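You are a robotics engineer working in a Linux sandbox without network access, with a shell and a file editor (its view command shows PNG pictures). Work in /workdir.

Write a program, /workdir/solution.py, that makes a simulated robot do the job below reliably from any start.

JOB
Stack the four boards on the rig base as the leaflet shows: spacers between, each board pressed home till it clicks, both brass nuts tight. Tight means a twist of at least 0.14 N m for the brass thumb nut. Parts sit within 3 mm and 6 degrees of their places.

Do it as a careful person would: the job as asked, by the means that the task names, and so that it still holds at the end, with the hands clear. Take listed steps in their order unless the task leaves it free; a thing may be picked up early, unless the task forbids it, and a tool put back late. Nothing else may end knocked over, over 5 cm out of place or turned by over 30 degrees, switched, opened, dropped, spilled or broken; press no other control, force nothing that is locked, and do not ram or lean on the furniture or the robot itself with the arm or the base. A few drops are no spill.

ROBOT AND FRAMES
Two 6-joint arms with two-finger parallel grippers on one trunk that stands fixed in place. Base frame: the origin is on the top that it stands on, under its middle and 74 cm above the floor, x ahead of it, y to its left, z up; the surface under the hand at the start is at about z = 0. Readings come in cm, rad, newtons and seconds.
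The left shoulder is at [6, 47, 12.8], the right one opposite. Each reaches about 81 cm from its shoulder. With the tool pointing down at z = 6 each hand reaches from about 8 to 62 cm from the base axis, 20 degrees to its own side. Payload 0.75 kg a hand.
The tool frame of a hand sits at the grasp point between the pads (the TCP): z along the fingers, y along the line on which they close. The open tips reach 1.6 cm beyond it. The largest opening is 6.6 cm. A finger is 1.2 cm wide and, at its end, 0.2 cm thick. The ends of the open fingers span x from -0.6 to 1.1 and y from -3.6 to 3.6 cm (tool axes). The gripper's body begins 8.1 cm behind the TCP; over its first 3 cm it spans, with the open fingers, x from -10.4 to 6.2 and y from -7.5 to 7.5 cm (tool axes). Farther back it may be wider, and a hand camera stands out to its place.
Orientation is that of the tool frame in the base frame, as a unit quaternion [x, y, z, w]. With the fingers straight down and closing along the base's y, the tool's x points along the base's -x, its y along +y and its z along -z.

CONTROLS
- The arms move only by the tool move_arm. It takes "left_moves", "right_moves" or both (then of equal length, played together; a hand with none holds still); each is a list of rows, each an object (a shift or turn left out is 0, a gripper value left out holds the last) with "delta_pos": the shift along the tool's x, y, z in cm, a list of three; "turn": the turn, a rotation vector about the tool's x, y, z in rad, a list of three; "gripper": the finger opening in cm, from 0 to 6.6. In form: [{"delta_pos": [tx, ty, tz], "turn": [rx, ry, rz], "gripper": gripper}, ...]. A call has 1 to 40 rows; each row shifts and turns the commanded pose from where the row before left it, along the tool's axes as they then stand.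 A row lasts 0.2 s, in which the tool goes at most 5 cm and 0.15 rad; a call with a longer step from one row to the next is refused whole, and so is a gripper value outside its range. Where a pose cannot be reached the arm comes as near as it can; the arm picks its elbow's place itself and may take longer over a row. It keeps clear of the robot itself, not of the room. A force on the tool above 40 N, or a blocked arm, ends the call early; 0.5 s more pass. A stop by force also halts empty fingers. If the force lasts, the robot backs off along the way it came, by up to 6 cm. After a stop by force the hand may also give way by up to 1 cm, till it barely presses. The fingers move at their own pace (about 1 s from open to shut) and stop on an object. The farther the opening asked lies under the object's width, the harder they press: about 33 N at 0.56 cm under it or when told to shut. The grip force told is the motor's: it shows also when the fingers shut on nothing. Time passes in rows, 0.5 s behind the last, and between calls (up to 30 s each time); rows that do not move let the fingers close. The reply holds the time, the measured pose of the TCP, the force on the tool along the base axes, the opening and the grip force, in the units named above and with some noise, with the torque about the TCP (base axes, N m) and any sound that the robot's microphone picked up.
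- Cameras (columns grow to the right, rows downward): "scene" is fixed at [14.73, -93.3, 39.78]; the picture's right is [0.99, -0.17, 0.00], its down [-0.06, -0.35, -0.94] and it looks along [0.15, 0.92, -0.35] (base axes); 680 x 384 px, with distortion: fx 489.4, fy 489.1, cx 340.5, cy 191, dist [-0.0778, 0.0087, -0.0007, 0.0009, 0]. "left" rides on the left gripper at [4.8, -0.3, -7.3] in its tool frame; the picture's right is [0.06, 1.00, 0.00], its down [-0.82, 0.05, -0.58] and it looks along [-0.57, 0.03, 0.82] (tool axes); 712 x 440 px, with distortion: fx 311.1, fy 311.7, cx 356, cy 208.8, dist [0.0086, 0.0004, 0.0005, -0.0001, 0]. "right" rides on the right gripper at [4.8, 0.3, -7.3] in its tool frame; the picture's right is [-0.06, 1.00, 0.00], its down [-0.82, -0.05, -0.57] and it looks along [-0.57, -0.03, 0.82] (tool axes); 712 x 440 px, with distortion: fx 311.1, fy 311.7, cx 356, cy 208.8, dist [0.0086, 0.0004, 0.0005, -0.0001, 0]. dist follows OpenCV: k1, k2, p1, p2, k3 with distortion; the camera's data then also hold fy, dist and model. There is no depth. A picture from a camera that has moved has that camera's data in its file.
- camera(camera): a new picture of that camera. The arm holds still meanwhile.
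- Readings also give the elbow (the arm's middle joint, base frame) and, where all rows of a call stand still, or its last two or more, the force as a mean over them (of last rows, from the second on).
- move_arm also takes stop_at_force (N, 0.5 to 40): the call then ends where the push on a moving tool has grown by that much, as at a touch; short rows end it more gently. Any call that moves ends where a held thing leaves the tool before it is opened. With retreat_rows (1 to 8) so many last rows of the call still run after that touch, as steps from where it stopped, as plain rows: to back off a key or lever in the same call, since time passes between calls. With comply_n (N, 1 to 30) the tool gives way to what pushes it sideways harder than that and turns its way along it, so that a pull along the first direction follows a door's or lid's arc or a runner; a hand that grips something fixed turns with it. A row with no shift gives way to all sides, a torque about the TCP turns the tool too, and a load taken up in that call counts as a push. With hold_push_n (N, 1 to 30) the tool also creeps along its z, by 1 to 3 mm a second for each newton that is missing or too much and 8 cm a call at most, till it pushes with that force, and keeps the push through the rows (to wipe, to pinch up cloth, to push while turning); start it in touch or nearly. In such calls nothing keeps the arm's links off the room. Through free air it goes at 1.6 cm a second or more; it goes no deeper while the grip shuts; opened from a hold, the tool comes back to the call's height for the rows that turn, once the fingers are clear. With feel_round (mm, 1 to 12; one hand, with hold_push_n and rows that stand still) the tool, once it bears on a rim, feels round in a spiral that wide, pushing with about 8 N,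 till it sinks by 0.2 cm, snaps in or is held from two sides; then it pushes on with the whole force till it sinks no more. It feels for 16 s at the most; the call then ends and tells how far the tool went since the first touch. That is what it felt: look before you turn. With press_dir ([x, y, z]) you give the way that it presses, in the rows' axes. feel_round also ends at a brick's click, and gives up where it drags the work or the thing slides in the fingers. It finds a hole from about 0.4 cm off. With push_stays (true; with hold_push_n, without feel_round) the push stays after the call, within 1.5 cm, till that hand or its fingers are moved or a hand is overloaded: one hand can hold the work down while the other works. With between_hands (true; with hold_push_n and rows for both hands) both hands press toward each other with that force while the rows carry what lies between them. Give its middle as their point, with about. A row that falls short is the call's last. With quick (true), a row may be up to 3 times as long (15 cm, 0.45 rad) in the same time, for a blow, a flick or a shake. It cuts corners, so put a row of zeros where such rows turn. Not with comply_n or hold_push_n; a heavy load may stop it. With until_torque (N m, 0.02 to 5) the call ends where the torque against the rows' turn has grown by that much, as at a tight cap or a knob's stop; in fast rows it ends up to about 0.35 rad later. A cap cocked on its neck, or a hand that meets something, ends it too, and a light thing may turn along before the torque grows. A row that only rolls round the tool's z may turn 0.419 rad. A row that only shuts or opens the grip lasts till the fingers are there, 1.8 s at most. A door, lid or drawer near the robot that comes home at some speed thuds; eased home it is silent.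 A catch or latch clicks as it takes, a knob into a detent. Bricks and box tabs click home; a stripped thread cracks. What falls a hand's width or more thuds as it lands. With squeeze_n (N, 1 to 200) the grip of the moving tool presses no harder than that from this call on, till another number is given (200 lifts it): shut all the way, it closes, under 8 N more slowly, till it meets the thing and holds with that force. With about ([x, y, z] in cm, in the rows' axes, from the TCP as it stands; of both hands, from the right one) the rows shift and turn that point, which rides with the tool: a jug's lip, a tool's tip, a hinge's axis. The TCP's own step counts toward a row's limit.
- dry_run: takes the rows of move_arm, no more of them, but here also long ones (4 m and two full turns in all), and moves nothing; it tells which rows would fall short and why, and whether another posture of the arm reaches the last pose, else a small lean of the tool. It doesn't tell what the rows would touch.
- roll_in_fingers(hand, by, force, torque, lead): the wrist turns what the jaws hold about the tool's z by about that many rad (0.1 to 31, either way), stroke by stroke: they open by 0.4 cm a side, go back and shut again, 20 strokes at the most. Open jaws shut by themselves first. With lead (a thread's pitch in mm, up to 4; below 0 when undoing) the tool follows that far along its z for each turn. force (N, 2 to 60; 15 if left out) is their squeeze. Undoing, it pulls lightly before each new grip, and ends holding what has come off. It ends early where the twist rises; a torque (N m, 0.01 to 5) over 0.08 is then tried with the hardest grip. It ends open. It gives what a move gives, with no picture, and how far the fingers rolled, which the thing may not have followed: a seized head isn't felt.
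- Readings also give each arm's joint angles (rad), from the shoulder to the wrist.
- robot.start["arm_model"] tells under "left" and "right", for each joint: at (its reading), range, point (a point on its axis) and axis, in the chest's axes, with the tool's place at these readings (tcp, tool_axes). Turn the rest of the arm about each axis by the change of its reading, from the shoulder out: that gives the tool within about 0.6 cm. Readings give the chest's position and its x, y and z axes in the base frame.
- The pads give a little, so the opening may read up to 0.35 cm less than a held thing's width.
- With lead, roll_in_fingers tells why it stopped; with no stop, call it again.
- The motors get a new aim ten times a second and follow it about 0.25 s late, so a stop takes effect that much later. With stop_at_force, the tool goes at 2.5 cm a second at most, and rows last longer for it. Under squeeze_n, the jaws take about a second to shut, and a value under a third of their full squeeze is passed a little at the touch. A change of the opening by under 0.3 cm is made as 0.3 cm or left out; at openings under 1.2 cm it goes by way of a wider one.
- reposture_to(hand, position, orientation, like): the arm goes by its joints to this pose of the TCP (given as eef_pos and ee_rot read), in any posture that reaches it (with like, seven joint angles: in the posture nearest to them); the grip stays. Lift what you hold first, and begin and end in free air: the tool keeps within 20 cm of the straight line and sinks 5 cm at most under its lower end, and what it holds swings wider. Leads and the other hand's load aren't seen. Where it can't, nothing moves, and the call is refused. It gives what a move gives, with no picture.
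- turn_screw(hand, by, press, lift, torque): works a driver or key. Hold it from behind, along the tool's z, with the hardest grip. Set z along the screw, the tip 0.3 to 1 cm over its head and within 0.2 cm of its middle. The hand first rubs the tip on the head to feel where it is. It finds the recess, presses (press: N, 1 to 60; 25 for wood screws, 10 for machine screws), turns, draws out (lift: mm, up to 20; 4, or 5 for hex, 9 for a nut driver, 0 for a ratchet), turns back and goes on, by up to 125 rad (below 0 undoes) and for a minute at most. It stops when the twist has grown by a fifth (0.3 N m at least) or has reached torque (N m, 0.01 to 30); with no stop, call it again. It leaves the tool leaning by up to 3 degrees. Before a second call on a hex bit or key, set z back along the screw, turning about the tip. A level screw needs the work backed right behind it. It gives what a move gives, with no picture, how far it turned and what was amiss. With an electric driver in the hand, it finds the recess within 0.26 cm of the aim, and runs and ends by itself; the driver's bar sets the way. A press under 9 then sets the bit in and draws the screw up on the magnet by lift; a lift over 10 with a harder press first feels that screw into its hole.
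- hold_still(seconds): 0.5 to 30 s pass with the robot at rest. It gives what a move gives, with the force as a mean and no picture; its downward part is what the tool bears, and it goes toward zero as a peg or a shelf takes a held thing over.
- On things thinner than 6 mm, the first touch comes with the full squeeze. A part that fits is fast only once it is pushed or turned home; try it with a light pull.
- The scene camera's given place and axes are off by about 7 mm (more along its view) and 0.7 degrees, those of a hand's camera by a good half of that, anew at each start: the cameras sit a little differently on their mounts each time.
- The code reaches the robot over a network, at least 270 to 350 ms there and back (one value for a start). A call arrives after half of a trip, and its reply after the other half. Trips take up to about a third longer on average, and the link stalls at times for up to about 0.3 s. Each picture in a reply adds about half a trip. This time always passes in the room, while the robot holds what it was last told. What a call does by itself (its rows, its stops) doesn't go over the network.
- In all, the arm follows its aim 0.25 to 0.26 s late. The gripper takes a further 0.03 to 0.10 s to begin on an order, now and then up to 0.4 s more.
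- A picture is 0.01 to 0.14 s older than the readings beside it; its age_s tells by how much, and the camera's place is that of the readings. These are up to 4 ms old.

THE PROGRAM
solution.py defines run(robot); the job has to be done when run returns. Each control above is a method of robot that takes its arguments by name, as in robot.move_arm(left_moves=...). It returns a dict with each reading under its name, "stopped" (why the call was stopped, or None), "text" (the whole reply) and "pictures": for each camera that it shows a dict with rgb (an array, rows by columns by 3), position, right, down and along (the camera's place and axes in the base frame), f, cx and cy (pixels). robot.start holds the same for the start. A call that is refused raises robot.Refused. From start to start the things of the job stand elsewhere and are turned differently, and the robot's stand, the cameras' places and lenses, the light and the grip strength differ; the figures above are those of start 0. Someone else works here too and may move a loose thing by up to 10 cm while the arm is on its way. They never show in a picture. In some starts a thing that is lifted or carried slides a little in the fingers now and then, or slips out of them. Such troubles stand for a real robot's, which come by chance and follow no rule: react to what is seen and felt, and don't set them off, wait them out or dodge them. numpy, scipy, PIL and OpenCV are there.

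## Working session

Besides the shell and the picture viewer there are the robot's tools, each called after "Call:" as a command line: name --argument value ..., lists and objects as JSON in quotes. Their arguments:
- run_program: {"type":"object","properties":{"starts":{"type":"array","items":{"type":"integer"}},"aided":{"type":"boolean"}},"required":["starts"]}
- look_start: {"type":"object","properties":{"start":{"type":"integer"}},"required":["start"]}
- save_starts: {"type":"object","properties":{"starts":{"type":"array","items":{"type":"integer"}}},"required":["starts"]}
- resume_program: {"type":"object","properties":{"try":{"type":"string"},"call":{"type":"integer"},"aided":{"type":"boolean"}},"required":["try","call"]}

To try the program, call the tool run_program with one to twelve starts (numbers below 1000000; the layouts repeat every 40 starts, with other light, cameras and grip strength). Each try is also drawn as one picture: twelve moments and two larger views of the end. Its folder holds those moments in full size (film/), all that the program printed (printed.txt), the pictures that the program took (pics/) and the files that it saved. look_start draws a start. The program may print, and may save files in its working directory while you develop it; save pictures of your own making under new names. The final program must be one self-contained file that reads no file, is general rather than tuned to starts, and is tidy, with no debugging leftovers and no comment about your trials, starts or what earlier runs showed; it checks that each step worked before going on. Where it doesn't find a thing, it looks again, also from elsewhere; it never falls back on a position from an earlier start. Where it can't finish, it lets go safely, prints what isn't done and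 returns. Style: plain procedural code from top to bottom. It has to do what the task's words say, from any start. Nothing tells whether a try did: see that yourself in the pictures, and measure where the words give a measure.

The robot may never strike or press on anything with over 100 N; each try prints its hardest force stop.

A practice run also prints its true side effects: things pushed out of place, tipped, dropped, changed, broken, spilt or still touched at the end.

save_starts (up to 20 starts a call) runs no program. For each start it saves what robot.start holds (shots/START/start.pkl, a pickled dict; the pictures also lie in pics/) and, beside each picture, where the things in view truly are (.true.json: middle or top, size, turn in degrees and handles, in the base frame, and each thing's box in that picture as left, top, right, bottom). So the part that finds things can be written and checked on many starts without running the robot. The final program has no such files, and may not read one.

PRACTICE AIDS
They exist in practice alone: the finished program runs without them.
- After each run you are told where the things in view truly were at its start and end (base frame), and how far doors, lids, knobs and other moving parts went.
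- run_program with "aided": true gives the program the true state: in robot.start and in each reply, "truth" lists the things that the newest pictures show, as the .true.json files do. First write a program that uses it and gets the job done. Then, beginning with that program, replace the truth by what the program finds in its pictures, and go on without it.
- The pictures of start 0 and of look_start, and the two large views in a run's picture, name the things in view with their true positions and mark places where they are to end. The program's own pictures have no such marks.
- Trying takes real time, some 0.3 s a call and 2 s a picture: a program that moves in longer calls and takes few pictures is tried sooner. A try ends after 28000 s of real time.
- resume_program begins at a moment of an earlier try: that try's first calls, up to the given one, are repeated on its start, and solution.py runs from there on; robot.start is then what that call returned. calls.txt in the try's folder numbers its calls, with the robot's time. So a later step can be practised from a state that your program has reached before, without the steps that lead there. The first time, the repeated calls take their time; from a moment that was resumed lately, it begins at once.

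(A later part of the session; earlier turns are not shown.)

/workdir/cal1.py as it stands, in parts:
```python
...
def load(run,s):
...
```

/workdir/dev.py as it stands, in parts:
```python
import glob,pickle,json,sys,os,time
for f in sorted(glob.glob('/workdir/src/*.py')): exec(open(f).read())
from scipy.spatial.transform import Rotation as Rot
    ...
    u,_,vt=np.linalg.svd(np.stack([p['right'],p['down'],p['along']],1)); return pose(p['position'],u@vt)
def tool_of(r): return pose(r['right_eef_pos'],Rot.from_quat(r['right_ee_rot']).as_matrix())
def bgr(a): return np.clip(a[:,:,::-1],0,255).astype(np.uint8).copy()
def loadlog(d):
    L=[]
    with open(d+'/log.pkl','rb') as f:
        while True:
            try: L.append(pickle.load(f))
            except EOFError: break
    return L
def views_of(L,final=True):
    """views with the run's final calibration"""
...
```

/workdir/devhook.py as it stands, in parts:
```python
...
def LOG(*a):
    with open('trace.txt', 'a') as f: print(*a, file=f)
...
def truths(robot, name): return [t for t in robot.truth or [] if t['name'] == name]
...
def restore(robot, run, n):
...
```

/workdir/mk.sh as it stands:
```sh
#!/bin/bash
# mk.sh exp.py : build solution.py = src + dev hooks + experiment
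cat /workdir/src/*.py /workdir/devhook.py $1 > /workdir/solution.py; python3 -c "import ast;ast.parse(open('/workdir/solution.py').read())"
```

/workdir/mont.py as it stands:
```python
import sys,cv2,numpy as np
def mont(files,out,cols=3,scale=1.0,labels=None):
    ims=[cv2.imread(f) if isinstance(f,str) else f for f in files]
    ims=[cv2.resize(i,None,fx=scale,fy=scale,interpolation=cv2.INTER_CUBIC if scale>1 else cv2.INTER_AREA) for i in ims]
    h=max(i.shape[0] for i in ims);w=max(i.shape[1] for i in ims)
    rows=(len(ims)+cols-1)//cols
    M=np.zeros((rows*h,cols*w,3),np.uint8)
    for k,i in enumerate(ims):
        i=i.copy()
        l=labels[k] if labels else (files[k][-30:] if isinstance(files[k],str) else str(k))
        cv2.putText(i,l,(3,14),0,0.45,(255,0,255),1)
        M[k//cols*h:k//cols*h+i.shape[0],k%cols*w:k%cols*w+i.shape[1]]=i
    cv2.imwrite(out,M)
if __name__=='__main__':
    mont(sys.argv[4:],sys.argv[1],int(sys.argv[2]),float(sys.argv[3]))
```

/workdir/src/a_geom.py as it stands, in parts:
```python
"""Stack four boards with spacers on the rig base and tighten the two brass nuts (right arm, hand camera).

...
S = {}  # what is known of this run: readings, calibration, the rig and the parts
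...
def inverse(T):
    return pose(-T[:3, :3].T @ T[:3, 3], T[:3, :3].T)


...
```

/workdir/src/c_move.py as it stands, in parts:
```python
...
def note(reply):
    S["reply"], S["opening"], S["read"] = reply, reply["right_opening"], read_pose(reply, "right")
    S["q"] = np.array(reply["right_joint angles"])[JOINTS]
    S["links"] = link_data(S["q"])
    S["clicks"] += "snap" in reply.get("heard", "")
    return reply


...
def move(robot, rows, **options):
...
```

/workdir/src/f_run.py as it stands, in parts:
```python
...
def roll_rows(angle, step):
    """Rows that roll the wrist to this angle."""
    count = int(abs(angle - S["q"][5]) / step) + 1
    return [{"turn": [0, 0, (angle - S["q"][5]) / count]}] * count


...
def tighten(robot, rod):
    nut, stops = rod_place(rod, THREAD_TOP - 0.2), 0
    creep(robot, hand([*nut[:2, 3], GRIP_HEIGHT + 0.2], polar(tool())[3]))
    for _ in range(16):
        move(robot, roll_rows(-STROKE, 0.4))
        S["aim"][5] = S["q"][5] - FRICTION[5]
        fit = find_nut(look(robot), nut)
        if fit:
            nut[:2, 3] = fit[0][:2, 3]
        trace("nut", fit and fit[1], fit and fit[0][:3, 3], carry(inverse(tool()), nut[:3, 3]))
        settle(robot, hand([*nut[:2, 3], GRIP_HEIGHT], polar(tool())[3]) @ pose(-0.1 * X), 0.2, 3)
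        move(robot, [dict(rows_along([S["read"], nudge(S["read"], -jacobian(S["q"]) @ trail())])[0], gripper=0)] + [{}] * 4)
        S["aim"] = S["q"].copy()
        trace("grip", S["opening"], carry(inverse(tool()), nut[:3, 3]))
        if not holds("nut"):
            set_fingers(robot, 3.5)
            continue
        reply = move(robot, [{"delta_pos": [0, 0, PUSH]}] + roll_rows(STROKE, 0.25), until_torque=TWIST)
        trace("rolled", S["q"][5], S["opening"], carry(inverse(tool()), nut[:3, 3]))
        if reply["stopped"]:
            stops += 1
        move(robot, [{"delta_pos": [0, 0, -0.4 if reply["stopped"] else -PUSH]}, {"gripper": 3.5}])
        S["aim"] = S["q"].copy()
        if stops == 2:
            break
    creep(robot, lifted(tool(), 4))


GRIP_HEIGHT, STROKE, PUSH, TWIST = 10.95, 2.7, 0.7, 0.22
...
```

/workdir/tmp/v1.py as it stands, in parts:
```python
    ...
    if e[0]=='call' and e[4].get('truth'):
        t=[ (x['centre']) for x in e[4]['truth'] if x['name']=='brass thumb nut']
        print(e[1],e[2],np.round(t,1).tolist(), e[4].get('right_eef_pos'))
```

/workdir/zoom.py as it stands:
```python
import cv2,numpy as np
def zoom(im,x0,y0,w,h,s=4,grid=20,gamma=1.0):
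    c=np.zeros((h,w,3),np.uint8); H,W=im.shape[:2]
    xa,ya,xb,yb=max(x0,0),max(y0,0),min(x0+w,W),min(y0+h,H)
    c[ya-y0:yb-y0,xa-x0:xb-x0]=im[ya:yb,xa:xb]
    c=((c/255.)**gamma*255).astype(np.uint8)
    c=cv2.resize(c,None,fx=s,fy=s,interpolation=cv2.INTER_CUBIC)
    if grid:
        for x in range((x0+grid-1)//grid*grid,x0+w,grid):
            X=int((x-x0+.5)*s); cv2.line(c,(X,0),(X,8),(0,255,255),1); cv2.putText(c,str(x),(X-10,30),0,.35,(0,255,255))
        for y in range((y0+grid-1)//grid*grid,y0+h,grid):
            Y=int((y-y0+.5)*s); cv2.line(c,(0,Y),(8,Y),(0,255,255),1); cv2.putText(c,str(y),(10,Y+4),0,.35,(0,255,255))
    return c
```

```bash
cd /workdir && cat > tmp/nutlog.py <<'E'
import sys; sys.path.insert(0,'/workdir')
from dev import *
for d in sys.argv[1:]:
    L=loadlog(d); last=None; print(d)
    for e in L:
        if e[0]=='call' and e[4].get('truth') and 'right_eef_pos' in e[4]:
            r=[x for x in e[4]['truth'] if x['name']=='rig base']
            n=[x for x in e[4]['truth'] if x['name']=='brass thumb nut' and x['centre'][2]>9 and np.hypot(*(np.array(x['centre'][:2])-e[4]['right_eef_pos'][:2]))<3]
            cur=r and (r[0]['centre'][:2],r[0]['yaw'])
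            if 'until_torque' in e[3] or (cur and last and (abs(cur[1]-last[1])>=1 or np.abs(np.subtract(cur[0],last[0])).max()>0.15)):
                print(e[1],'T' if 'until_torque' in e[3] else ' ',cur,[(x['centre'],x['yaw']) for x in n],'q',e[4]['right_joint angles'][6],'op',e[4]['right_opening'],'gf',e[4]['right_gripper_force'],(e[4]['stopped'] or '')[15:60])
            last=cur or last
E
python3 tmp/nutlog.py runs/016_start1 runs/016_start3; grep -v " rig \| load \| aligned \| seated \| nut \| grip \| rolled " runs/016_start3/trace.txt | cut -c1-130 | grep -v "down \[.* [5-7]\.[0-9] "
```

```text
runs/016_start1
348 T ([35.5, -22.0], -90.0) [([34.9, -26.2, 9.9], -93.0)] q 2.691 op 2.37 gf 32.8 
353 T ([35.5, -22.0], -90.0) [([34.9, -26.2, 9.8], -26.0)] q 2.695 op 2.21 gf 32.9 
360 T ([35.5, -22.0], -90.0) [([34.9, -26.2, 9.7], 20.0)] q 2.688 op 2.23 gf 33.3 
365 T ([35.5, -22.0], -90.0) [([34.9, -26.2, 9.7], 65.0)] q 2.695 op 2.23 gf 32.9 
373 T ([35.5, -22.0], -90.0) [([34.9, -26.2, 9.6], 110.0)] q 2.691 op 2.21 gf 32.9 
380 T ([35.5, -22.0], -90.0) [([34.9, -26.2, 9.5], 155.0)] q 2.69 op 2.21 gf 32.4 
385 T ([35.5, -22.0], -90.0) [([34.9, -26.2, 9.5], -157.0)] q 2.613 op 2.23 gf 32.7 23 (right hand): the torque grew by the amoun
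392 T ([35.3, -21.6], -91.0) [([34.6, -25.8, 9.5], -158.0)] q -1.066 op 0.0 gf 24.6 8 (right hand): the held thing left the tool;
417   ([35.3, -21.6], -92.0) [([34.8, -17.3, 9.9], -92.0)] q 0.901 op 2.21 gf 33.1 3 (right hand): it sank and bears again, or i
424 T ([35.0, -21.5], -91.0) [([34.5, -17.3, 9.9], -41.0)] q 2.697 op 2.37 gf 33.0 
429 T ([35.0, -21.5], -91.0) [([34.5, -17.3, 9.8], 13.0)] q 2.693 op 2.37 gf 32.7 
436 T ([35.0, -21.5], -90.0) [([34.4, -17.3, 9.7], 75.0)] q 2.69 op 2.23 gf 33.2 
442 T ([34.9, -21.5], -90.0) [([34.4, -17.3, 9.7], 120.0)] q 2.691 op 2.21 gf 33.1 
448 T ([34.9, -21.5], -90.0) [([34.3, -17.3, 9.6], 164.0)] q 2.705 op 2.21 gf 32.6 
454 T ([34.9, -21.5], -90.0) [([34.3, -17.3, 9.5], -149.0)] q 2.688 op 2.21 gf 32.7 
459 T ([34.9, -21.5], -90.0) [([34.3, -17.3, 9.5], -89.0)] q 2.538 op 2.23 gf 32.9 23 (right hand): the torque grew by the amoun
465 T ([34.2, -20.7], -98.0) [([34.1, -16.5, 9.5], -96.0)] q -0.853 op 0.0 gf 23.6 9 (right hand): the held thing left the tool;
runs/016_start3
393 T ([30.5, -22.1], -90.0) [([29.9, -26.3, 9.9], -37.0)] q 2.702 op 2.38 gf 30.0 
398 T ([30.5, -22.1], -90.0) [([29.9, -26.3, 9.8], 23.0)] q 2.697 op 2.23 gf 29.9 
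403 T ([30.5, -22.1], -90.0) [([30.0, -26.3, 9.8], 71.0)] q 2.686 op 2.23 gf 30.0 
410 T ([30.5, -22.1], -90.0) [([29.9, -26.3, 9.7], 116.0)] q 2.691 op 2.23 gf 30.1 
415 T ([30.5, -22.1], -90.0) [([29.9, -26.3, 9.6], 161.0)] q 2.691 op 2.23 gf 29.9 
420 T ([30.5, -22.1], -90.0) [([29.9, -26.3, 9.5], -154.0)] q 2.7 op 2.23 gf 30.6 
425 T ([30.5, -22.1], -90.0) [([29.9, -26.3, 9.5], -104.0)] q 2.658 op 2.25 gf 29.9 23 (right hand): the torque grew by the amoun
432 T ([30.3, -21.7], -91.0) [([29.6, -25.9, 9.5], -105.0)] q -1.107 op 0.0 gf 21.1 8 (right hand): the held thing left the tool;
462 T ([30.3, -21.7], -91.0) [([29.8, -17.5, 9.9], -9.0)] q 2.69 op 2.23 gf 30.4 
467 T ([30.3, -21.7], -92.0) [([29.8, -17.5, 9.8], 36.0)] q 2.691 op 2.23 gf 29.7 
472 T ([30.3, -21.7], -92.0) [([29.8, -17.5, 9.7], 81.0)] q 2.693 op 2.23 gf 29.6 
477 T ([30.2, -21.6], -93.0) [([29.8, -17.4, 9.7], 126.0)] q 2.684 op 2.23 gf 30.2 
483 T ([30.0, -21.5], -95.0) [([29.8, -17.2, 9.6], 173.0)] q 2.686 op 2.23 gf 30.1 
488 T ([30.0, -21.4], -96.0) [([29.8, -17.1, 9.5], -142.0)] q 2.686 op 2.23 gf 30.2 
495 T ([29.9, -21.3], -97.0) [([29.8, -17.1, 9.5], -64.0)] q 2.166 op 2.25 gf 30.0 22 (right hand): the torque grew by the amoun
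499   ([29.9, -21.3], -96.0) [([29.8, -17.1, 9.5], -64.0)] q -2.698 op 2.25 gf 30.3 
500 T ([29.8, -21.3], -98.0) [([29.8, -17.0, 9.5], -61.0)] q -1.761 op 1.85 gf 29.6 6 (right hand): the torque grew by the amount
55 put_spacer -1 t 124.9
74 put_spacer 1 t 156.9
   86 down [-0.4 -0.7  4.5 -0.  -0.   0.1] F [1.8, 0.3, 3.0] Tz -0.03
90 put_board green t 185.5
   111 down [ 0.8 -0.3  4.3  0.  -0.3 -0.4] F [-1.5, 0.5, 6.9] Tz -0.08
   115 board 0.88 58 [-0.2  0.4  1.  -0.5 -0.2  0.2]
  ! 120 move_arm snap  0.0
   120 pressed 18 0 1 [-1.3 -1.4 -4.3 -1.2  0.9  0. ] F [-3.5, -2.1, 19.6] Tz -0.05
121 put_spacer -1 t 241.6
142 put_spacer 1 t 278.4
164 put_board red t 314.0
   191 board 0.87 60 [-0.3  0.5  1.4  0.  -0.2  0.1]
  ! 195 move_arm snap  0.0
   195 pressed 18 0 1 [ 0.9  0.1  0.1 -0.7  0.1  0. ] F [-6.3, -4.0, 19.0] Tz -0.11
196 put_spacer -1 t 365.2
215 put_spacer 1 t 394.6
   243 down [-1.2 -2.9  0.1 -0.5  0.3 -0.1] F [0.7, 0.8, 11.4] Tz -0.05
  ! 244 move_arm None stopped in row 3 (right hand): it sank and bears again, or is held from two sides; the commanded pose is now
   244 felt [ 0.   0.8 43.1 -2.3  3.4 -0.8] F [-2.0, -2.1, -0.2] Tz -0.05
248 put_board blue t 462.5
   266 down [-2.3 -3.4 -1.3 -1.   1.  -0.4] F [2.0, 2.0, 16.8] Tz -0.19
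  ! 267 move_arm None stopped in row 3 (right hand): it sank and bears again, or is held from two sides; the commanded pose is now
   267 felt [ 1.1 -0.6 26.  -0.2  0.5 -0.4] F [0.6, 0.4, 1.0] Tz -0.05
   271 board 0.84 56 [-0.4  0.2  1.4  0.3 -0.1  0.2]
  ! 276 move_arm snap  0.0
   276 pressed 18 0 1 [-2.2  0.  -0.3 -1.4  1.9 -0.5] F [-2.2, -4.3, 20.3] Tz -0.08
277 put_spacer -1 t 513.3
   299 down [-0.7 -1.9  0.3 -0.4  0.7 -0. ] F [-1.0, -2.3, 14.1] Tz -0.05
   300 felt [ 0.2  0.3 26.2 -0.7  0.3 -1.5] F [-8.1, 1.0, 7.5] Tz 0.17
304 put_spacer 1 t 578.3
321 put_board white t 607.2
   357 board 0.90 62 [-0.6  0.   2.6 -0.  -0.2 -0. ]
  ! 361 move_arm snap  0.0
   361 pressed 18 0 1 [-0.3 -0.7 -0.4 -0.5  0.3  0.5] F [-3.4, -5.9, 20.3] Tz 0.03
362 put_nut -1 t 685.1
388 tighten -1 t 728.9
  ! 425 move_arm None stopped in row 23 (right hand): the torque grew by the amount asked; the commanded pose is now the measured 
  ! 432 move_arm None stopped in row 8 (right hand): the held thing left the tool; the commanded pose is now the measured one 0.0
434 put_nut 1 t 841.7
   455 down [-0.1 -0.2  5.   0.  -0.   0.2] F [1.7, 1.7, 10.1] Tz 0.01
456 tighten 1 t 880.4
  ! 495 move_arm None stopped in row 22 (right hand): the torque grew by the amount asked; the commanded pose is now the measured 
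  ! 500 move_arm None stopped in row 6 (right hand): the torque grew by the amount asked; the commanded pose is now the measured o
end 503
```

```bash
cd /workdir && cat > exp/e9.py <<'E'

def run(robot):
    robot = restore(robot, '016_start1', 384)
    def show(tag):
        r = S['reply']; rig = truths(robot, 'rig base')[0]; n = [t for t in truths(robot, 'brass thumb nut') if t['centre'][2] > 9][0]
        LOG(robot.n, tag, 'q %.3f' % S['q'][5], 'op', S['opening'], 'T', r['right_ft_torque'], 'F', r['right_wrist_force'], 'pos', r['right_eef_pos'], 'nut', n['yaw'], n['centre'][2], 'rig', rig['yaw'], rig['centre'][:2])
    show('start')
    move(robot, [{"delta_pos": [0, 0, PUSH]}] + roll_rows(1.7, 0.25) + [{}] * 3); show('fast')
    for i in range(48):
        move(robot, [{"turn": [0, 0, 0.025]}, {}, {}, {}]); show('inc')
        if S['reply']['right_ft_torque'][2] > 0.42 or S['opening'] < 2.0: break
    for i in range(10):
        move(robot, [{"turn": [0, 0, -0.025]}, {}, {}, {}]); show('dec')
E
./mk.sh exp/e9.py; python3 -c "
import pickle
s=pickle.load(open('shots/1/start.pkl','rb')); print(s['arm_model']['right']['range'])"
```

```text
[[-3.05433, 3.05433], [-1.81514, 1.22173], [0.0, 0.0], [0.03491, 3.10669], [-3.05433, 3.05433], [-1.8326, 2.19911], [-3.05433, 3.05433]]
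```

Call:
resume_program --try "runs/016_start1" --call 384 --aided true

```text
start 1: the program ran to its end; ended at 754 s after 53 calls; force stops 0; side effects: stack nut is still touched; picture: runs/017_start1/film.png
truly, at the start (base frame, cm): nylon spacer middle [23.7, -26.5, 0.8], turned -57.0 degrees; nylon spacer middle [26.8, -22.6, 0.8], turned -101.0 degrees; nylon spacer middle [15.4, -19.8, 0.8], turned -123.0 degrees; nylon spacer middle [18.7, -34.0, 0.8], turned -76.0 degrees; nylon spacer middle [27.3, -6.3, 0.8], turned -83.0 degrees; nylon spacer middle [24.7, -38.8, 0.8], turned 152.0 degrees; nylon spacer middle [24.2, -1.7, 0.8], turned 99.0 degrees; nylon spacer middle [20.4, -37.7, 0.8], turned -97.0 degrees; green rig board middle [43.1, -37.1, 1.1], turned 48.0 degrees; red rig board middle [34.6, -5.3, 1.1], turned -70.0 degrees; blue rig board middle [32.6, -38.4, 1.1], turned -88.0 degrees; white rig board middle [44.2, -2.5, 1.1], turned -99.0 degrees; brass thumb nut middle [26.3, -17.9, 0.9], turned -106.0 degrees; brass thumb nut middle [20.8, -19.6, 0.9], turned -84.0 degrees; red tray middle [28.3, 11.4, 1.3], turned -90.0 degrees; thumb nut middle [28.0, 21.8, 11.4], turned -90.0 degrees
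truly, at the end (base frame, cm): nylon spacer middle [35.0, -17.7, 6.0], turned -102.0 degrees; nylon spacer middle [34.9, -26.2, 7.7], turned 178.0 degrees; nylon spacer middle [34.9, -26.2, 6.0], turned -125.0 degrees; nylon spacer middle [35.0, -26.2, 2.6], turned -140.0 degrees; nylon spacer middle [34.9, -26.1, 4.3], turned 33.0 degrees; green rig board middle [35.6, -22.0, 3.5], turned -90.0 degrees; red rig board middle [35.6, -22.0, 5.2], turned -90.0 degrees; blue rig board middle [35.6, -22.0, 6.9], turned -90.0 degrees; white rig board middle [35.6, -22.0, 8.6], turned -90.0 degrees; brass thumb nut middle [26.3, -17.9, 0.9], turned -106.0 degrees; brass thumb nut middle [35.0, -26.2, 9.5], turned -153.0 degrees; rig base middle [35.6, -22.0, 4.8], turned -90.0 degrees; thumb nut middle [28.0, 36.2, 11.4], turned -90.0 degrees; cage lid middle [28.0, 29.0, 11.5], turned -90.0 degrees; card cage middle [28.0, 29.0, 5.8], turned -90.0 degrees; leaflet middle [62.2, -29.5, 13.3], turned -89.0 degrees
```

```bash
cd /workdir && cut -c1-170 runs/017_start1/trace.txt | awk 'NR<=3 || NR>18'
```

```text
384 start q -2.697 op 2.3 T [0.01, -0.05, -0.02] F [-5.7, -3.6, 0.1] pos [34.6, -26.18, 10.94] nut 154.0 9.5 rig -90.0 [35.5, -22.0]
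385 fast q 1.703 op 2.23 T [-0.15, 0.16, 0.15] F [-1.0, -2.9, 6.9] pos [34.98, -26.35, 10.86] nut -104.0 9.5 rig -90.0 [35.5, -22.0]
386 inc q 1.728 op 2.23 T [-0.08, 0.01, 0.16] F [-3.0, -4.0, 6.3] pos [34.98, -26.35, 10.86] nut -106.0 9.5 rig -90.0 [35.5, -22.0]
402 inc q 2.128 op 2.23 T [-0.04, 0.34, 0.09] F [-1.9, -3.8, 9.0] pos [34.92, -26.37, 10.84] nut -129.0 9.5 rig -90.0 [35.5, -22.0]
403 inc q 2.145 op 2.23 T [-0.27, 0.17, 0.17] F [-3.1, -3.8, 8.8] pos [34.91, -26.37, 10.84] nut -130.0 9.5 rig -90.0 [35.5, -22.0]
404 inc q 2.178 op 2.23 T [0.04, 0.29, 0.07] F [-2.0, -3.0, 6.2] pos [34.9, -26.36, 10.84] nut -132.0 9.5 rig -90.0 [35.5, -22.0]
405 inc q 2.189 op 2.23 T [-0.19, 0.06, 0.13] F [-3.8, -3.6, 6.6] pos [34.9, -26.37, 10.84] nut -133.0 9.5 rig -90.0 [35.5, -22.0]
406 inc q 2.224 op 2.23 T [0.12, 0.15, 0.07] F [-3.9, -4.0, 5.4] pos [34.89, -26.36, 10.84] nut -134.0 9.5 rig -90.0 [35.5, -22.0]
407 inc q 2.238 op 2.23 T [-0.18, -0.07, 0.17] F [-5.7, -5.5, 5.7] pos [34.89, -26.37, 10.84] nut -135.0 9.5 rig -90.0 [35.5, -22.0]
408 inc q 2.278 op 2.23 T [0.14, 0.02, 0.15] F [-6.8, -6.5, 5.1] pos [34.87, -26.36, 10.85] nut -138.0 9.5 rig -90.0 [35.5, -22.0]
409 inc q 2.293 op 2.23 T [-0.28, 0.41, 0.2] F [0.2, -1.8, 10.3] pos [34.87, -26.36, 10.84] nut -138.0 9.5 rig -90.0 [35.5, -22.0]
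410 inc q 2.320 op 2.23 T [0.0, -0.14, 0.16] F [-5.2, -4.6, 3.6] pos [34.86, -26.36, 10.84] nut -140.0 9.5 rig -90.0 [35.5, -22.0]
411 inc q 2.347 op 2.23 T [0.0, 0.07, 0.22] F [-4.8, -4.3, 5.4] pos [34.85, -26.36, 10.84] nut -141.0 9.5 rig -90.0 [35.5, -22.0]
412 inc q 2.368 op 2.23 T [0.09, -0.03, 0.22] F [-7.0, -6.5, 3.9] pos [34.85, -26.36, 10.84] nut -143.0 9.5 rig -90.0 [35.5, -22.0]
413 inc q 2.395 op 2.23 T [0.09, -0.04, 0.23] F [-4.8, -5.3, 2.8] pos [34.84, -26.35, 10.84] nut -144.0 9.5 rig -90.0 [35.5, -22.0]
414 inc q 2.423 op 2.23 T [0.08, 0.19, 0.25] F [-1.8, -2.9, 6.3] pos [34.84, -26.35, 10.84] nut -146.0 9.5 rig -90.0 [35.5, -22.0]
415 inc q 2.436 op 2.23 T [-0.2, 0.04, 0.3] F [-3.1, -4.4, 6.0] pos [34.84, -26.35, 10.84] nut -146.0 9.5 rig -90.0 [35.5, -22.0]
416 inc q 2.463 op 2.23 T [-0.32, 0.11, 0.32] F [0.2, -1.8, 7.2] pos [34.83, -26.35, 10.84] nut -148.0 9.5 rig -90.0 [35.5, -22.0]
417 inc q 2.489 op 2.23 T [0.03, -0.07, 0.28] F [-2.6, -3.7, 4.4] pos [34.82, -26.35, 10.84] nut -149.0 9.5 rig -90.0 [35.5, -22.0]
418 inc q 2.510 op 2.23 T [-0.33, 0.16, 0.36] F [-0.4, -3.0, 9.2] pos [34.82, -26.34, 10.83] nut -150.0 9.5 rig -90.0 [35.5, -22.0]
419 inc q 2.545 op 2.23 T [0.07, -0.08, 0.29] F [-7.2, -6.9, 3.0] pos [34.82, -26.36, 10.84] nut -152.0 9.5 rig -90.0 [35.5, -22.0]
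420 inc q 2.571 op 2.23 T [-0.18, 0.26, 0.33] F [-1.0, -3.3, 9.2] pos [34.82, -26.35, 10.83] nut -154.0 9.5 rig -90.0 [35.5, -22.0]
421 inc q 2.594 op 2.23 T [-0.27, 0.04, 0.21] F [-2.9, -4.0, 6.1] pos [34.81, -26.34, 10.83] nut -154.0 9.5 rig -90.0 [35.5, -22.0]
422 inc q 2.613 op 2.23 T [-0.28, 0.01, 0.36] F [-3.4, -4.2, 6.3] pos [34.81, -26.34, 10.83] nut -156.0 9.5 rig -90.0 [35.5, -22.0]
423 inc q 2.637 op 2.23 T [-0.24, 0.01, 0.37] F [-4.0, -4.7, 5.6] pos [34.8, -26.34, 10.83] nut -157.0 9.5 rig -90.0 [35.5, -22.0]
424 inc q 2.665 op 2.23 T [-0.23, 0.01, 0.38] F [-2.8, -3.7, 5.9] pos [34.8, -26.33, 10.83] nut -158.0 9.5 rig -90.0 [35.5, -22.0]
425 inc q 2.683 op 2.23 T [-0.13, -0.08, 0.37] F [-6.8, -5.3, 5.9] pos [34.8, -26.33, 10.83] nut -159.0 9.5 rig -90.0 [35.5, -22.0]
426 inc q 2.705 op 2.23 T [-0.27, 0.06, 0.41] F [-3.2, -3.3, 6.2] pos [34.79, -26.32, 10.83] nut -160.0 9.5 rig -90.0 [35.5, -22.0]
427 inc q 2.735 op 2.23 T [-0.28, 0.06, 0.51] F [-3.8, -3.2, 6.6] pos [34.77, -26.25, 10.81] nut -160.0 9.5 rig -90.0 [35.5, -22.0]
428 dec q 2.728 op 2.23 T [-0.34, 0.1, 0.1] F [-2.0, -1.8, 5.9] pos [34.77, -26.25, 10.81] nut -160.0 9.5 rig -90.0 [35.5, -22.0]
429 dec q 2.717 op 2.23 T [-0.05, 0.21, -0.03] F [-4.4, -2.9, 5.8] pos [34.78, -26.24, 10.81] nut -160.0 9.5 rig -90.0 [35.5, -22.0]
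430 dec q 2.683 op 2.21 T [-0.02, -0.08, -0.23] F [-6.8, -5.1, 3.4] pos [34.8, -26.22, 10.8] nut -160.0 9.5 rig -90.0 [35.6, -22.0]
431 dec q 2.669 op 2.21 T [-0.11, 0.28, -0.29] F [-3.3, -1.1, 5.7] pos [34.81, -26.21, 10.8] nut -160.0 9.5 rig -90.0 [35.6, -22.0]
432 dec q 2.642 op 2.21 T [-0.13, 0.3, -0.34] F [-4.9, -3.1, 7.4] pos [34.82, -26.2, 10.8] nut -159.0 9.5 rig -90.0 [35.6, -22.0]
433 dec q 2.623 op 2.21 T [-0.14, 0.32, -0.35] F [-4.7, -2.6, 8.2] pos [34.82, -26.2, 10.8] nut -158.0 9.5 rig -90.0 [35.6, -22.0]
434 dec q 2.590 op 2.21 T [-0.19, 0.34, -0.3] F [-1.9, -1.0, 8.4] pos [34.87, -26.21, 10.82] nut -157.0 9.5 rig -90.0 [35.6, -22.0]
435 dec q 2.569 op 2.21 T [-0.16, 0.32, -0.29] F [-2.9, -1.9, 8.5] pos [34.87, -26.22, 10.82] nut -155.0 9.5 rig -90.0 [35.6, -22.0]
436 dec q 2.539 op 2.21 T [-0.13, 0.35, -0.32] F [-4.5, -3.0, 7.6] pos [34.88, -26.22, 10.82] nut -154.0 9.5 rig -90.0 [35.6, -22.0]
437 dec q 2.520 op 2.23 T [-0.19, 0.31, -0.32] F [-0.5, -0.1, 7.5] pos [34.88, -26.22, 10.82] nut -153.0 9.5 rig -90.0 [35.6, -22.0]
```

```bash
cd /workdir && sed -n '/^434 put_nut/,$p' runs/016_start3/trace.txt | cut -c1-120; cat > tmp/v2.py <<'E'
import sys; sys.path.insert(0,'/workdir')
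from dev import *
L=loadlog(sys.argv[1]); a,b=int(sys.argv[2]),int(sys.argv[3])
for e in L:
    if e[0]=='call' and a<=e[1]<=b and 'right_eef_pos' in e[4]:
        r=[x for x in e[4].get('truth',[]) if x['name']=='rig base']
        print(e[1],len(e[3].get('right_moves',[])),e[4]['right_eef_pos'],e[4]['right_wrist_force'],'op',e[4]['right_opening'],'q5',e[4]['right_joint angles'][6],r and (r[0]['centre'][:2],r[0]['yaw']))
E
python3 tmp/v2.py runs/016_start3 470 490
```

```text
434 put_nut 1 t 841.7
   451 load 0.78 42 [-0.  -0.2  0.4 -0.1  3.2  0. ]
   451 rig 0.95 73 [-2.   3.1 -0.1  0.  -0.  -1.3]
   454 aligned [ 0.2  0.4  1.3  0.3 -0.4 -0.4] F [-1.0, 0.6, 3.3] Tz -0.09
   455 down [-0.1 -0.2  5.   0.  -0.   0.2] F [1.7, 1.7, 10.1] Tz 0.01
   455 seated [-0.1 -0.2 -0.5  0.  -0.   0.2] F [1.7, 1.7, 10.1] Tz 0.01
456 tighten 1 t 880.4
   459 nut 0.67 [ 29.06 -17.56   8.86] [-0.28 -0.19  2.23]
   461 grip 2.23 [-0.07  0.06  2.2 ] F [-1.1, -1.5, 0.4] Tz -0.04
   462 rolled 2.69 2.23 [-0.06 -0.09  2.07] F [-3.1, -3.1, 10.0] Tz 0.17
   465 nut 0.73 [ 29.17 -17.48   8.93] [ 0.18 -0.06  2.12]
   466 grip 2.30 [0.12 0.05 2.14] F [-3.5, -4.3, -0.6] Tz 0.02
   467 rolled 2.69 2.23 [ 0.02 -0.    2.01] F [-2.5, -3.0, 5.9] Tz 0.11
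   470 nut 0.73 [ 29.19 -17.45   8.89] [ 0.22 -0.07  2.13]
   471 grip 2.30 [0.11 0.04 2.11] F [-2.1, -2.7, 0.1] Tz 0.02
   472 rolled 2.69 2.23 [0.01 0.02 2.03] F [-2.3, -4.3, 5.0] Tz 0.14
   475 nut 0.65 [ 29.21 -17.45   8.82] [ 0.23 -0.02  2.19]
   476 grip 2.30 [0.24 0.05 2.22] F [-0.2, 1.1, -0.4] Tz 0.07
   477 rolled 2.68 2.23 [-0.03  0.04  2.12] F [-3.3, -1.9, 3.1] Tz 0.15
   480 nut 0.77 [ 29.18 -17.32   8.73] [ 0.07 -0.07  2.34]
   482 grip 2.25 [-0.06  0.05  2.11] F [0.4, -0.1, 0.0] Tz 0.03
   483 rolled 2.69 2.23 [-0.3   0.07  1.98] F [0.4, 2.3, 5.8] Tz 0.06
   486 nut 0.54 [ 29.24 -17.15   8.76] [0.06 0.03 2.2 ]
   487 grip 2.25 [-0.02  0.1   2.18] F [-2.0, -0.3, -0.6] Tz -0.08
   488 rolled 2.69 2.23 [-0.19  0.09  2.05] F [-2.6, -2.2, 2.8] Tz 0.1
   491 nut 0.77 [ 29.21 -17.07   8.58] [ 0.   -0.01  2.39]
   494 grip 2.33 [0.09 0.01 2.16] F [-1.5, 0.4, -0.8] Tz -0.02
  ! 495 move_arm None stopped in row 22 (right hand): the torque grew by the amount asked; the commanded pose is now the
   495 rolled 2.17 2.25 [-0.3  -0.01  2.05] F [-1.3, 0.0, -1.1] Tz -0.17
   498 nut 0.75 [ 29.28 -17.01   8.56] [0.22 0.04 2.14]
   499 grip 2.25 [0.27 0.06 2.17] F [-2.8, -2.5, -0.7] Tz 0.06
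  ! 500 move_arm None stopped in row 6 (right hand): the torque grew by the amount asked; the commanded pose is now the 
   500 rolled -1.76 1.85 [-0.97  0.01  2.12] F [-1.1, -0.9, 0.1] Tz -0.32
end 503
471 5 [29.52, -17.18, 10.83] [-2.1, -2.7, 0.1] op 2.3 q5 -2.691 ([30.3, -21.7], -92.0)
472 23 [29.61, -17.18, 10.75] [-2.3, -4.3, 5.0] op 2.23 q5 2.693 ([30.3, -21.7], -92.0)
473 2 [29.48, -17.33, 10.75] [-2.5, -3.4, -3.6] op 3.52 q5 2.7 ([30.3, -21.7], -92.0)
474 14 [29.48, -17.27, 10.9] [-0.4, -0.4, -2.4] op 3.52 q5 -2.688 ([30.3, -21.7], -92.0)
476 5 [29.43, -17.23, 10.93] [-0.2, 1.1, -0.4] op 2.3 q5 -2.695 ([30.3, -21.7], -92.0)
477 23 [29.62, -17.14, 10.83] [-3.3, -1.9, 3.1] op 2.23 q5 2.684 ([30.2, -21.6], -93.0)
478 2 [29.55, -17.18, 10.96] [-2.2, -3.9, -3.2] op 3.52 q5 2.697 ([30.2, -21.6], -93.0)
479 14 [29.6, -17.13, 11.05] [-0.6, 0.2, -2.5] op 3.52 q5 -2.688 ([30.2, -21.6], -93.0)
481 2 [29.68, -17.07, 10.81] [-1.3, -2.7, 1.1] op 3.52 q5 -2.688 ([30.2, -21.6], -93.0)
482 5 [29.65, -16.95, 10.82] [0.4, -0.1, 0.0] op 2.25 q5 -2.688 ([30.2, -21.6], -93.0)
483 23 [29.59, -16.74, 10.7] [0.4, 2.3, 5.8] op 2.23 q5 2.686 ([30.0, -21.5], -95.0)
484 2 [29.44, -16.99, 10.73] [-0.6, -1.2, -2.6] op 3.52 q5 2.69 ([30.0, -21.5], -95.0)
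485 14 [29.61, -16.87, 10.91] [1.5, 4.8, -0.6] op 3.52 q5 -2.684 ([30.0, -21.5], -95.0)
487 5 [29.64, -16.78, 10.9] [-2.0, -0.3, -0.6] op 2.25 q5 -2.688 ([30.0, -21.5], -95.0)
488 23 [29.61, -16.67, 10.77] [-2.6, -2.2, 2.8] op 2.23 q5 2.686 ([30.0, -21.4], -96.0)
489 2 [29.46, -16.85, 10.82] [-2.1, -1.0, -4.5] op 3.52 q5 2.697 ([30.0, -21.4], -96.0)
490 14 [29.65, -16.79, 11.1] [-3.1, -4.0, -2.7] op 3.52 q5 -2.684 ([30.0, -21.4], -96.0)
```

```bash
cd /workdir && ls -l --time-style=full-iso runs/016_start*/trace.txt runs/017*/trace.txt | cut -c30-; for d in runs/016_start*; do ls -l --time-style=full-iso $d/pics | sed -n '2p;$p' | cut -c30-; ls $d/pics | wc -l; done; du -sh runs; df -h . | tail -1; cat > tmp/moved.py <<'E'
import sys; sys.path.insert(0,'/workdir')
from dev import *
# report things that moved on the table while the hand was away
for d in sys.argv[1:]:
    L=loadlog(d); known=[]; print(d)
    for e in L:
        if e[0]=='call' and e[4].get('truth'):
            p=e[4].get('right_eef_pos') or p
            for t in e[4]['truth']:
                c=np.array(t['centre'])
                if c[2]<2 or t['name']=='rig base':
                    same=[k for k in known if k[0]==t['name']]
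                    dist=min([np.linalg.norm(k[1]-c) for k in same],default=9)
                    if dist>0.25:
                        if e[1]>45 and same: print('  ',e[1],t['name'],c,'%.1f'%dist,'hand',p)
                        known.append((t['name'],c))
E
python3 tmp/moved.py runs/016_start* runs/011*
```

```text
5 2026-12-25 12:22:06.089176448 +0000 runs/016_start0/trace.txt
6 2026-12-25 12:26:23.091186195 +0000 runs/016_start1/trace.txt
5 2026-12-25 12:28:34.605195022 +0000 runs/016_start3/trace.txt
2 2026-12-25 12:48:39.907963465 +0000 runs/017_start1/trace.txt
72 1970-01-01 00:00:00.000000000 +0000 000_left.json
16 1970-01-01 00:00:00.000000000 +0000 460_right.png
184
71 1970-01-01 00:00:00.000000000 +0000 000_left.json
19 1970-01-01 00:00:00.000000000 +0000 512_right.png
174
72 1970-01-01 00:00:00.000000000 +0000 000_left.json
24 1970-01-01 00:00:00.000000000 +0000 551_right.png
236
857M	runs
/dev/vda        252G  2.4G   79G   3% /
runs/016_start0
   246 brass thumb nut [ 21.1 -26.3   0.9] 1.6 hand [17.53, -25.91, 7.17]
   247 brass thumb nut [ 24.9 -22.6   0.9] 4.5 hand [17.53, -25.91, 7.17]
   272 nylon spacer [ 18.9 -35.1   0.8] 0.3 hand [18.81, -34.54, 1.76]
runs/016_start1
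   167 red rig board [34.3 -5.3  1.1] 0.3 hand [34.18, -4.98, 1.96]
   392 rig base [ 35.3 -21.6   4.8] 0.4 hand [35.63, -27.37, 10.61]
   424 rig base [ 35.  -21.5   4.8] 0.3 hand [34.32, -17.51, 10.72]
   465 rig base [ 34.2 -20.7   4.8] 1.1 hand [34.76, -18.04, 10.99]
runs/016_start3
   91 green rig board [ 42.  -44.6   1.1] 6.2 hand [38.03, -41.61, 8.64]
   92 green rig board [ 42.9 -45.3   1.1] 1.1 hand [38.03, -41.61, 8.64]
   432 rig base [ 30.3 -21.7   4.8] 0.4 hand [30.76, -27.13, 10.55]
   483 rig base [ 30.  -21.5   4.8] 0.4 hand [29.59, -16.74, 10.7]
   500 rig base [ 29.8 -21.3   4.8] 0.3 hand [30.56, -17.12, 10.86]
runs/011_start0
```

```bash
cd /workdir && cat mont.py | head -20; cat > tmp/v3.py <<'E'
import sys; sys.path.insert(0,'/workdir')
from dev import *
ims=[]
for d in sys.argv[1:]:
    L=loadlog(d); V=views_of(L,final=False)
    calls={e[1]:e for e in L if e[0]=='call'}
    for v in V:
        if v['tag']=='pick':
            nxt=calls.get(v['n']+2)
            if nxt and nxt[2]=='camera':
                S.update(v['S']); im=bgr(v['rgb'])
                cv2.putText(im,'%s %d op%.1f'%(d[-7:],v['n'],v['opening']),(5,20),0,0.8,(255,0,255),2); ims.append(cv2.resize(im,None,fx=.45,fy=.45,interpolation=cv2.INTER_AREA))
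print(len(ims))
ims=ims[:32]
while len(ims)%4: ims.append(ims[0]*0)
cv2.imwrite('tmp/o.png',np.vstack([np.hstack(ims[i:i+4]) for i in range(0,len(ims),4)]))
E
python3 tmp/v3.py runs/016_start*
```

```text
import sys,cv2,numpy as np
def mont(files,out,cols=3,scale=1.0,labels=None):
    ims=[cv2.imread(f) if isinstance(f,str) else f for f in files]
    ims=[cv2.resize(i,None,fx=scale,fy=scale,interpolation=cv2.INTER_CUBIC if scale>1 else cv2.INTER_AREA) for i in ims]
    h=max(i.shape[0] for i in ims);w=max(i.shape[1] for i in ims)
    rows=(len(ims)+cols-1)//cols
    M=np.zeros((rows*h,cols*w,3),np.uint8)
    for k,i in enumerate(ims):
        i=i.copy()
        l=labels[k] if labels else (files[k][-30:] if isinstance(files[k],str) else str(k))
        cv2.putText(i,l,(3,14),0,0.45,(255,0,255),1)
        M[k//cols*h:k//cols*h+i.shape[0],k%cols*w:k%cols*w+i.shape[1]]=i
    cv2.imwrite(out,M)
if __name__=='__main__':
    mont(sys.argv[4:],sys.argv[1],int(sys.argv[2]),float(sys.argv[3]))
27
```

View /workdir/tmp/o.png

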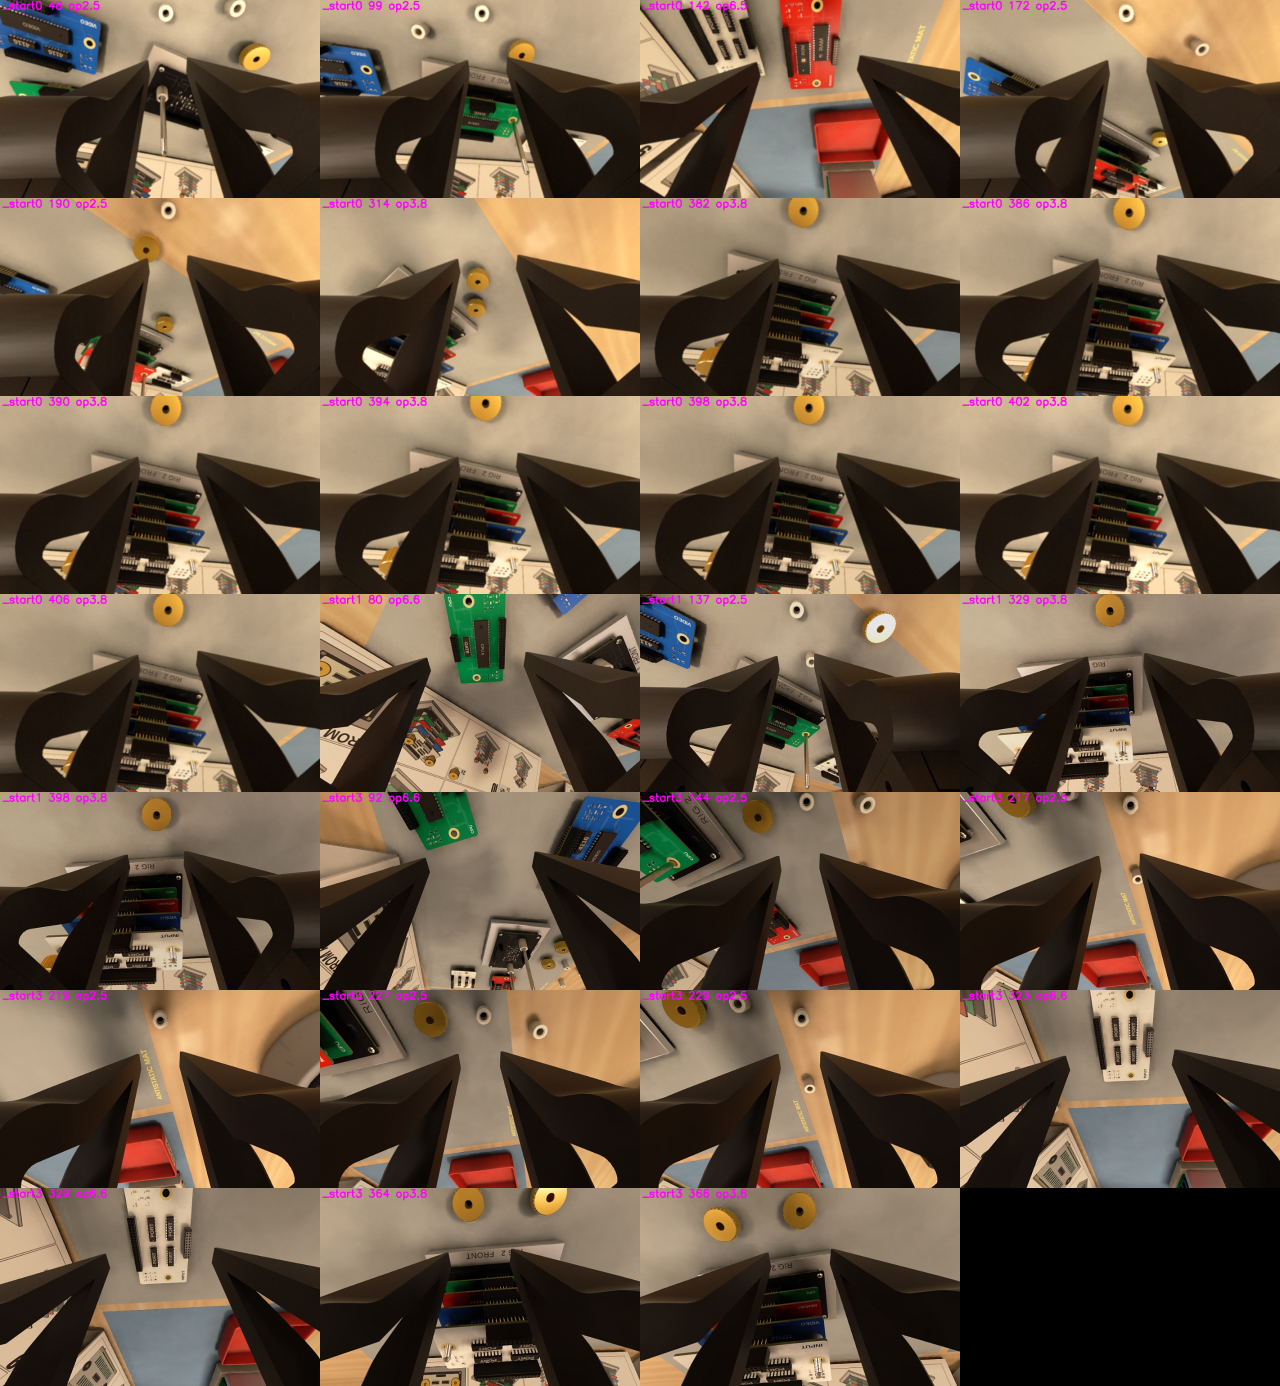

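```bash
cd /workdir && cat > tmp/v4.py <<'E'
import sys; sys.path.insert(0,'/workdir')
from dev import *
for d in sys.argv[1:]:
    L=loadlog(d); V=views_of(L,final=False)
    v=V[-1]; S.update(v['S'])
    print(d, 'numbers', S['numbers'].round(3))
    M=inverse(v['tool'])@v['camera']; print('eye',M[:3,3],'along',M[:3,2],'mount',S['mount'][:3,3],S['mount'][:3,2], v['cy'], v['f'])
    for v in [v for v in V if v['tag']=='pick'][:6]:
        T=v['tool']; print(v['n'],T[:3,3],'z axis',T[:3,2].round(3), 'x axis',T[:3,0].round(2))
E
python3 tmp/v4.py runs/016_start*
```

```text
runs/016_start0 numbers [-0.    0.   -0.01 -0.01  0.03 -0.03 -0.49 -0.5   0.31  0.   -0.01 -0.   -0.   -0.   -0.   -0.01  0.01  0.  ]
eye [ 4.22 -0.29 -7.04] along [-0.58 -0.04  0.81] mount [ 4.71  0.22 -7.34] [-0.57 -0.04  0.82] 208.8 311.1
29 [ 25.53 -11.78   7.68] z axis [ 0.01  0.01 -1.  ] x axis [ 0.05 -1.   -0.  ]
48 [ 29.97 -28.1    7.99] z axis [ 0.03  0.02 -1.  ] x axis [-0.89 -0.46 -0.04]
50 [22.08  0.09  6.98] z axis [ 0.   -0.01 -1.  ] x axis [-0.32 -0.95  0.01]
69 [ 42.97 -38.43   9.04] z axis [ 0.02  0.03 -1.  ] x axis [ 0.23 -0.97 -0.02]
99 [ 27.4  -23.09   8.1 ] z axis [ 0.03  0.03 -1.  ] x axis [-0.96 -0.28 -0.03]
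101 [ 29.1  -27.71   7.02] z axis [ 0.  0. -1.] x axis [-0.78 -0.63 -0.  ]
runs/016_start1 numbers [ 0.    0.   -0.   -0.    0.01 -0.04 -0.37  0.29  0.01  0.    0.   -0.    0.    0.   -0.   -0.    0.01 -0.  ]
eye [ 4.4   0.5  -7.33] along [-0.57 -0.04  0.82] mount [ 4.77  0.22 -7.34] [-0.57 -0.04  0.82] 208.8 311.1
36 [28.19 -4.42  6.9 ] z axis [ 0.  0. -1.] x axis [-0.46 -0.89 -0.  ]
60 [ 26.88 -37.43   8.02] z axis [ 0.02  0.03 -1.  ] x axis [-0.92 -0.4  -0.03]
80 [ 42.28 -37.93   9.28] z axis [ 0.02  0.03 -1.  ] x axis [-0.67 -0.74 -0.04]
84 [ 41.61 -38.26   8.13] z axis [-0.    0.01 -1.  ] x axis [-0.67 -0.75 -0.  ]
117 [24.92  0.53  8.35] z axis [ 0.03  0.02 -1.  ] x axis [-0.37 -0.93 -0.03]
137 [ 25.76 -24.92   7.66] z axis [ 0.03  0.02 -1.  ] x axis [-0.8  -0.6  -0.03]
runs/016_start3 numbers [-0.   -0.    0.    0.01  0.02 -0.05 -0.6  -0.03  0.93 -0.   -0.   -0.   -0.   -0.   -0.    0.02  0.01 -0.  ]
eye [ 4.09  0.25 -6.45] along [-0.57 -0.03  0.82] mount [ 4.69  0.27 -7.37] [-0.57 -0.03  0.82] 208.8 311.1
57 [ 24.62 -31.37   7.42] z axis [-0.    0.01 -1.  ] x axis [-0.49 -0.87 -0.01]
76 [ 31.43 -30.21   7.74] z axis [ 0.02  0.02 -1.  ] x axis [-0.05 -1.   -0.02]
92 [ 37.61 -41.64   8.74] z axis [ 0.02  0.03 -1.  ] x axis [ 0.16 -0.99 -0.03]
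96 [ 42.33 -43.29   9.11] z axis [ 0.02  0.02 -1.  ] x axis [-0.39  0.92  0.01]
123 [24.09  5.19  8.03] z axis [ 0.02  0.02 -1.  ] x axis [-0.33 -0.94 -0.02]
144 [ 18.76 -14.49   8.14] z axis [ 0.02  0.02 -1.  ] x axis [-0.36 -0.93 -0.03]
```

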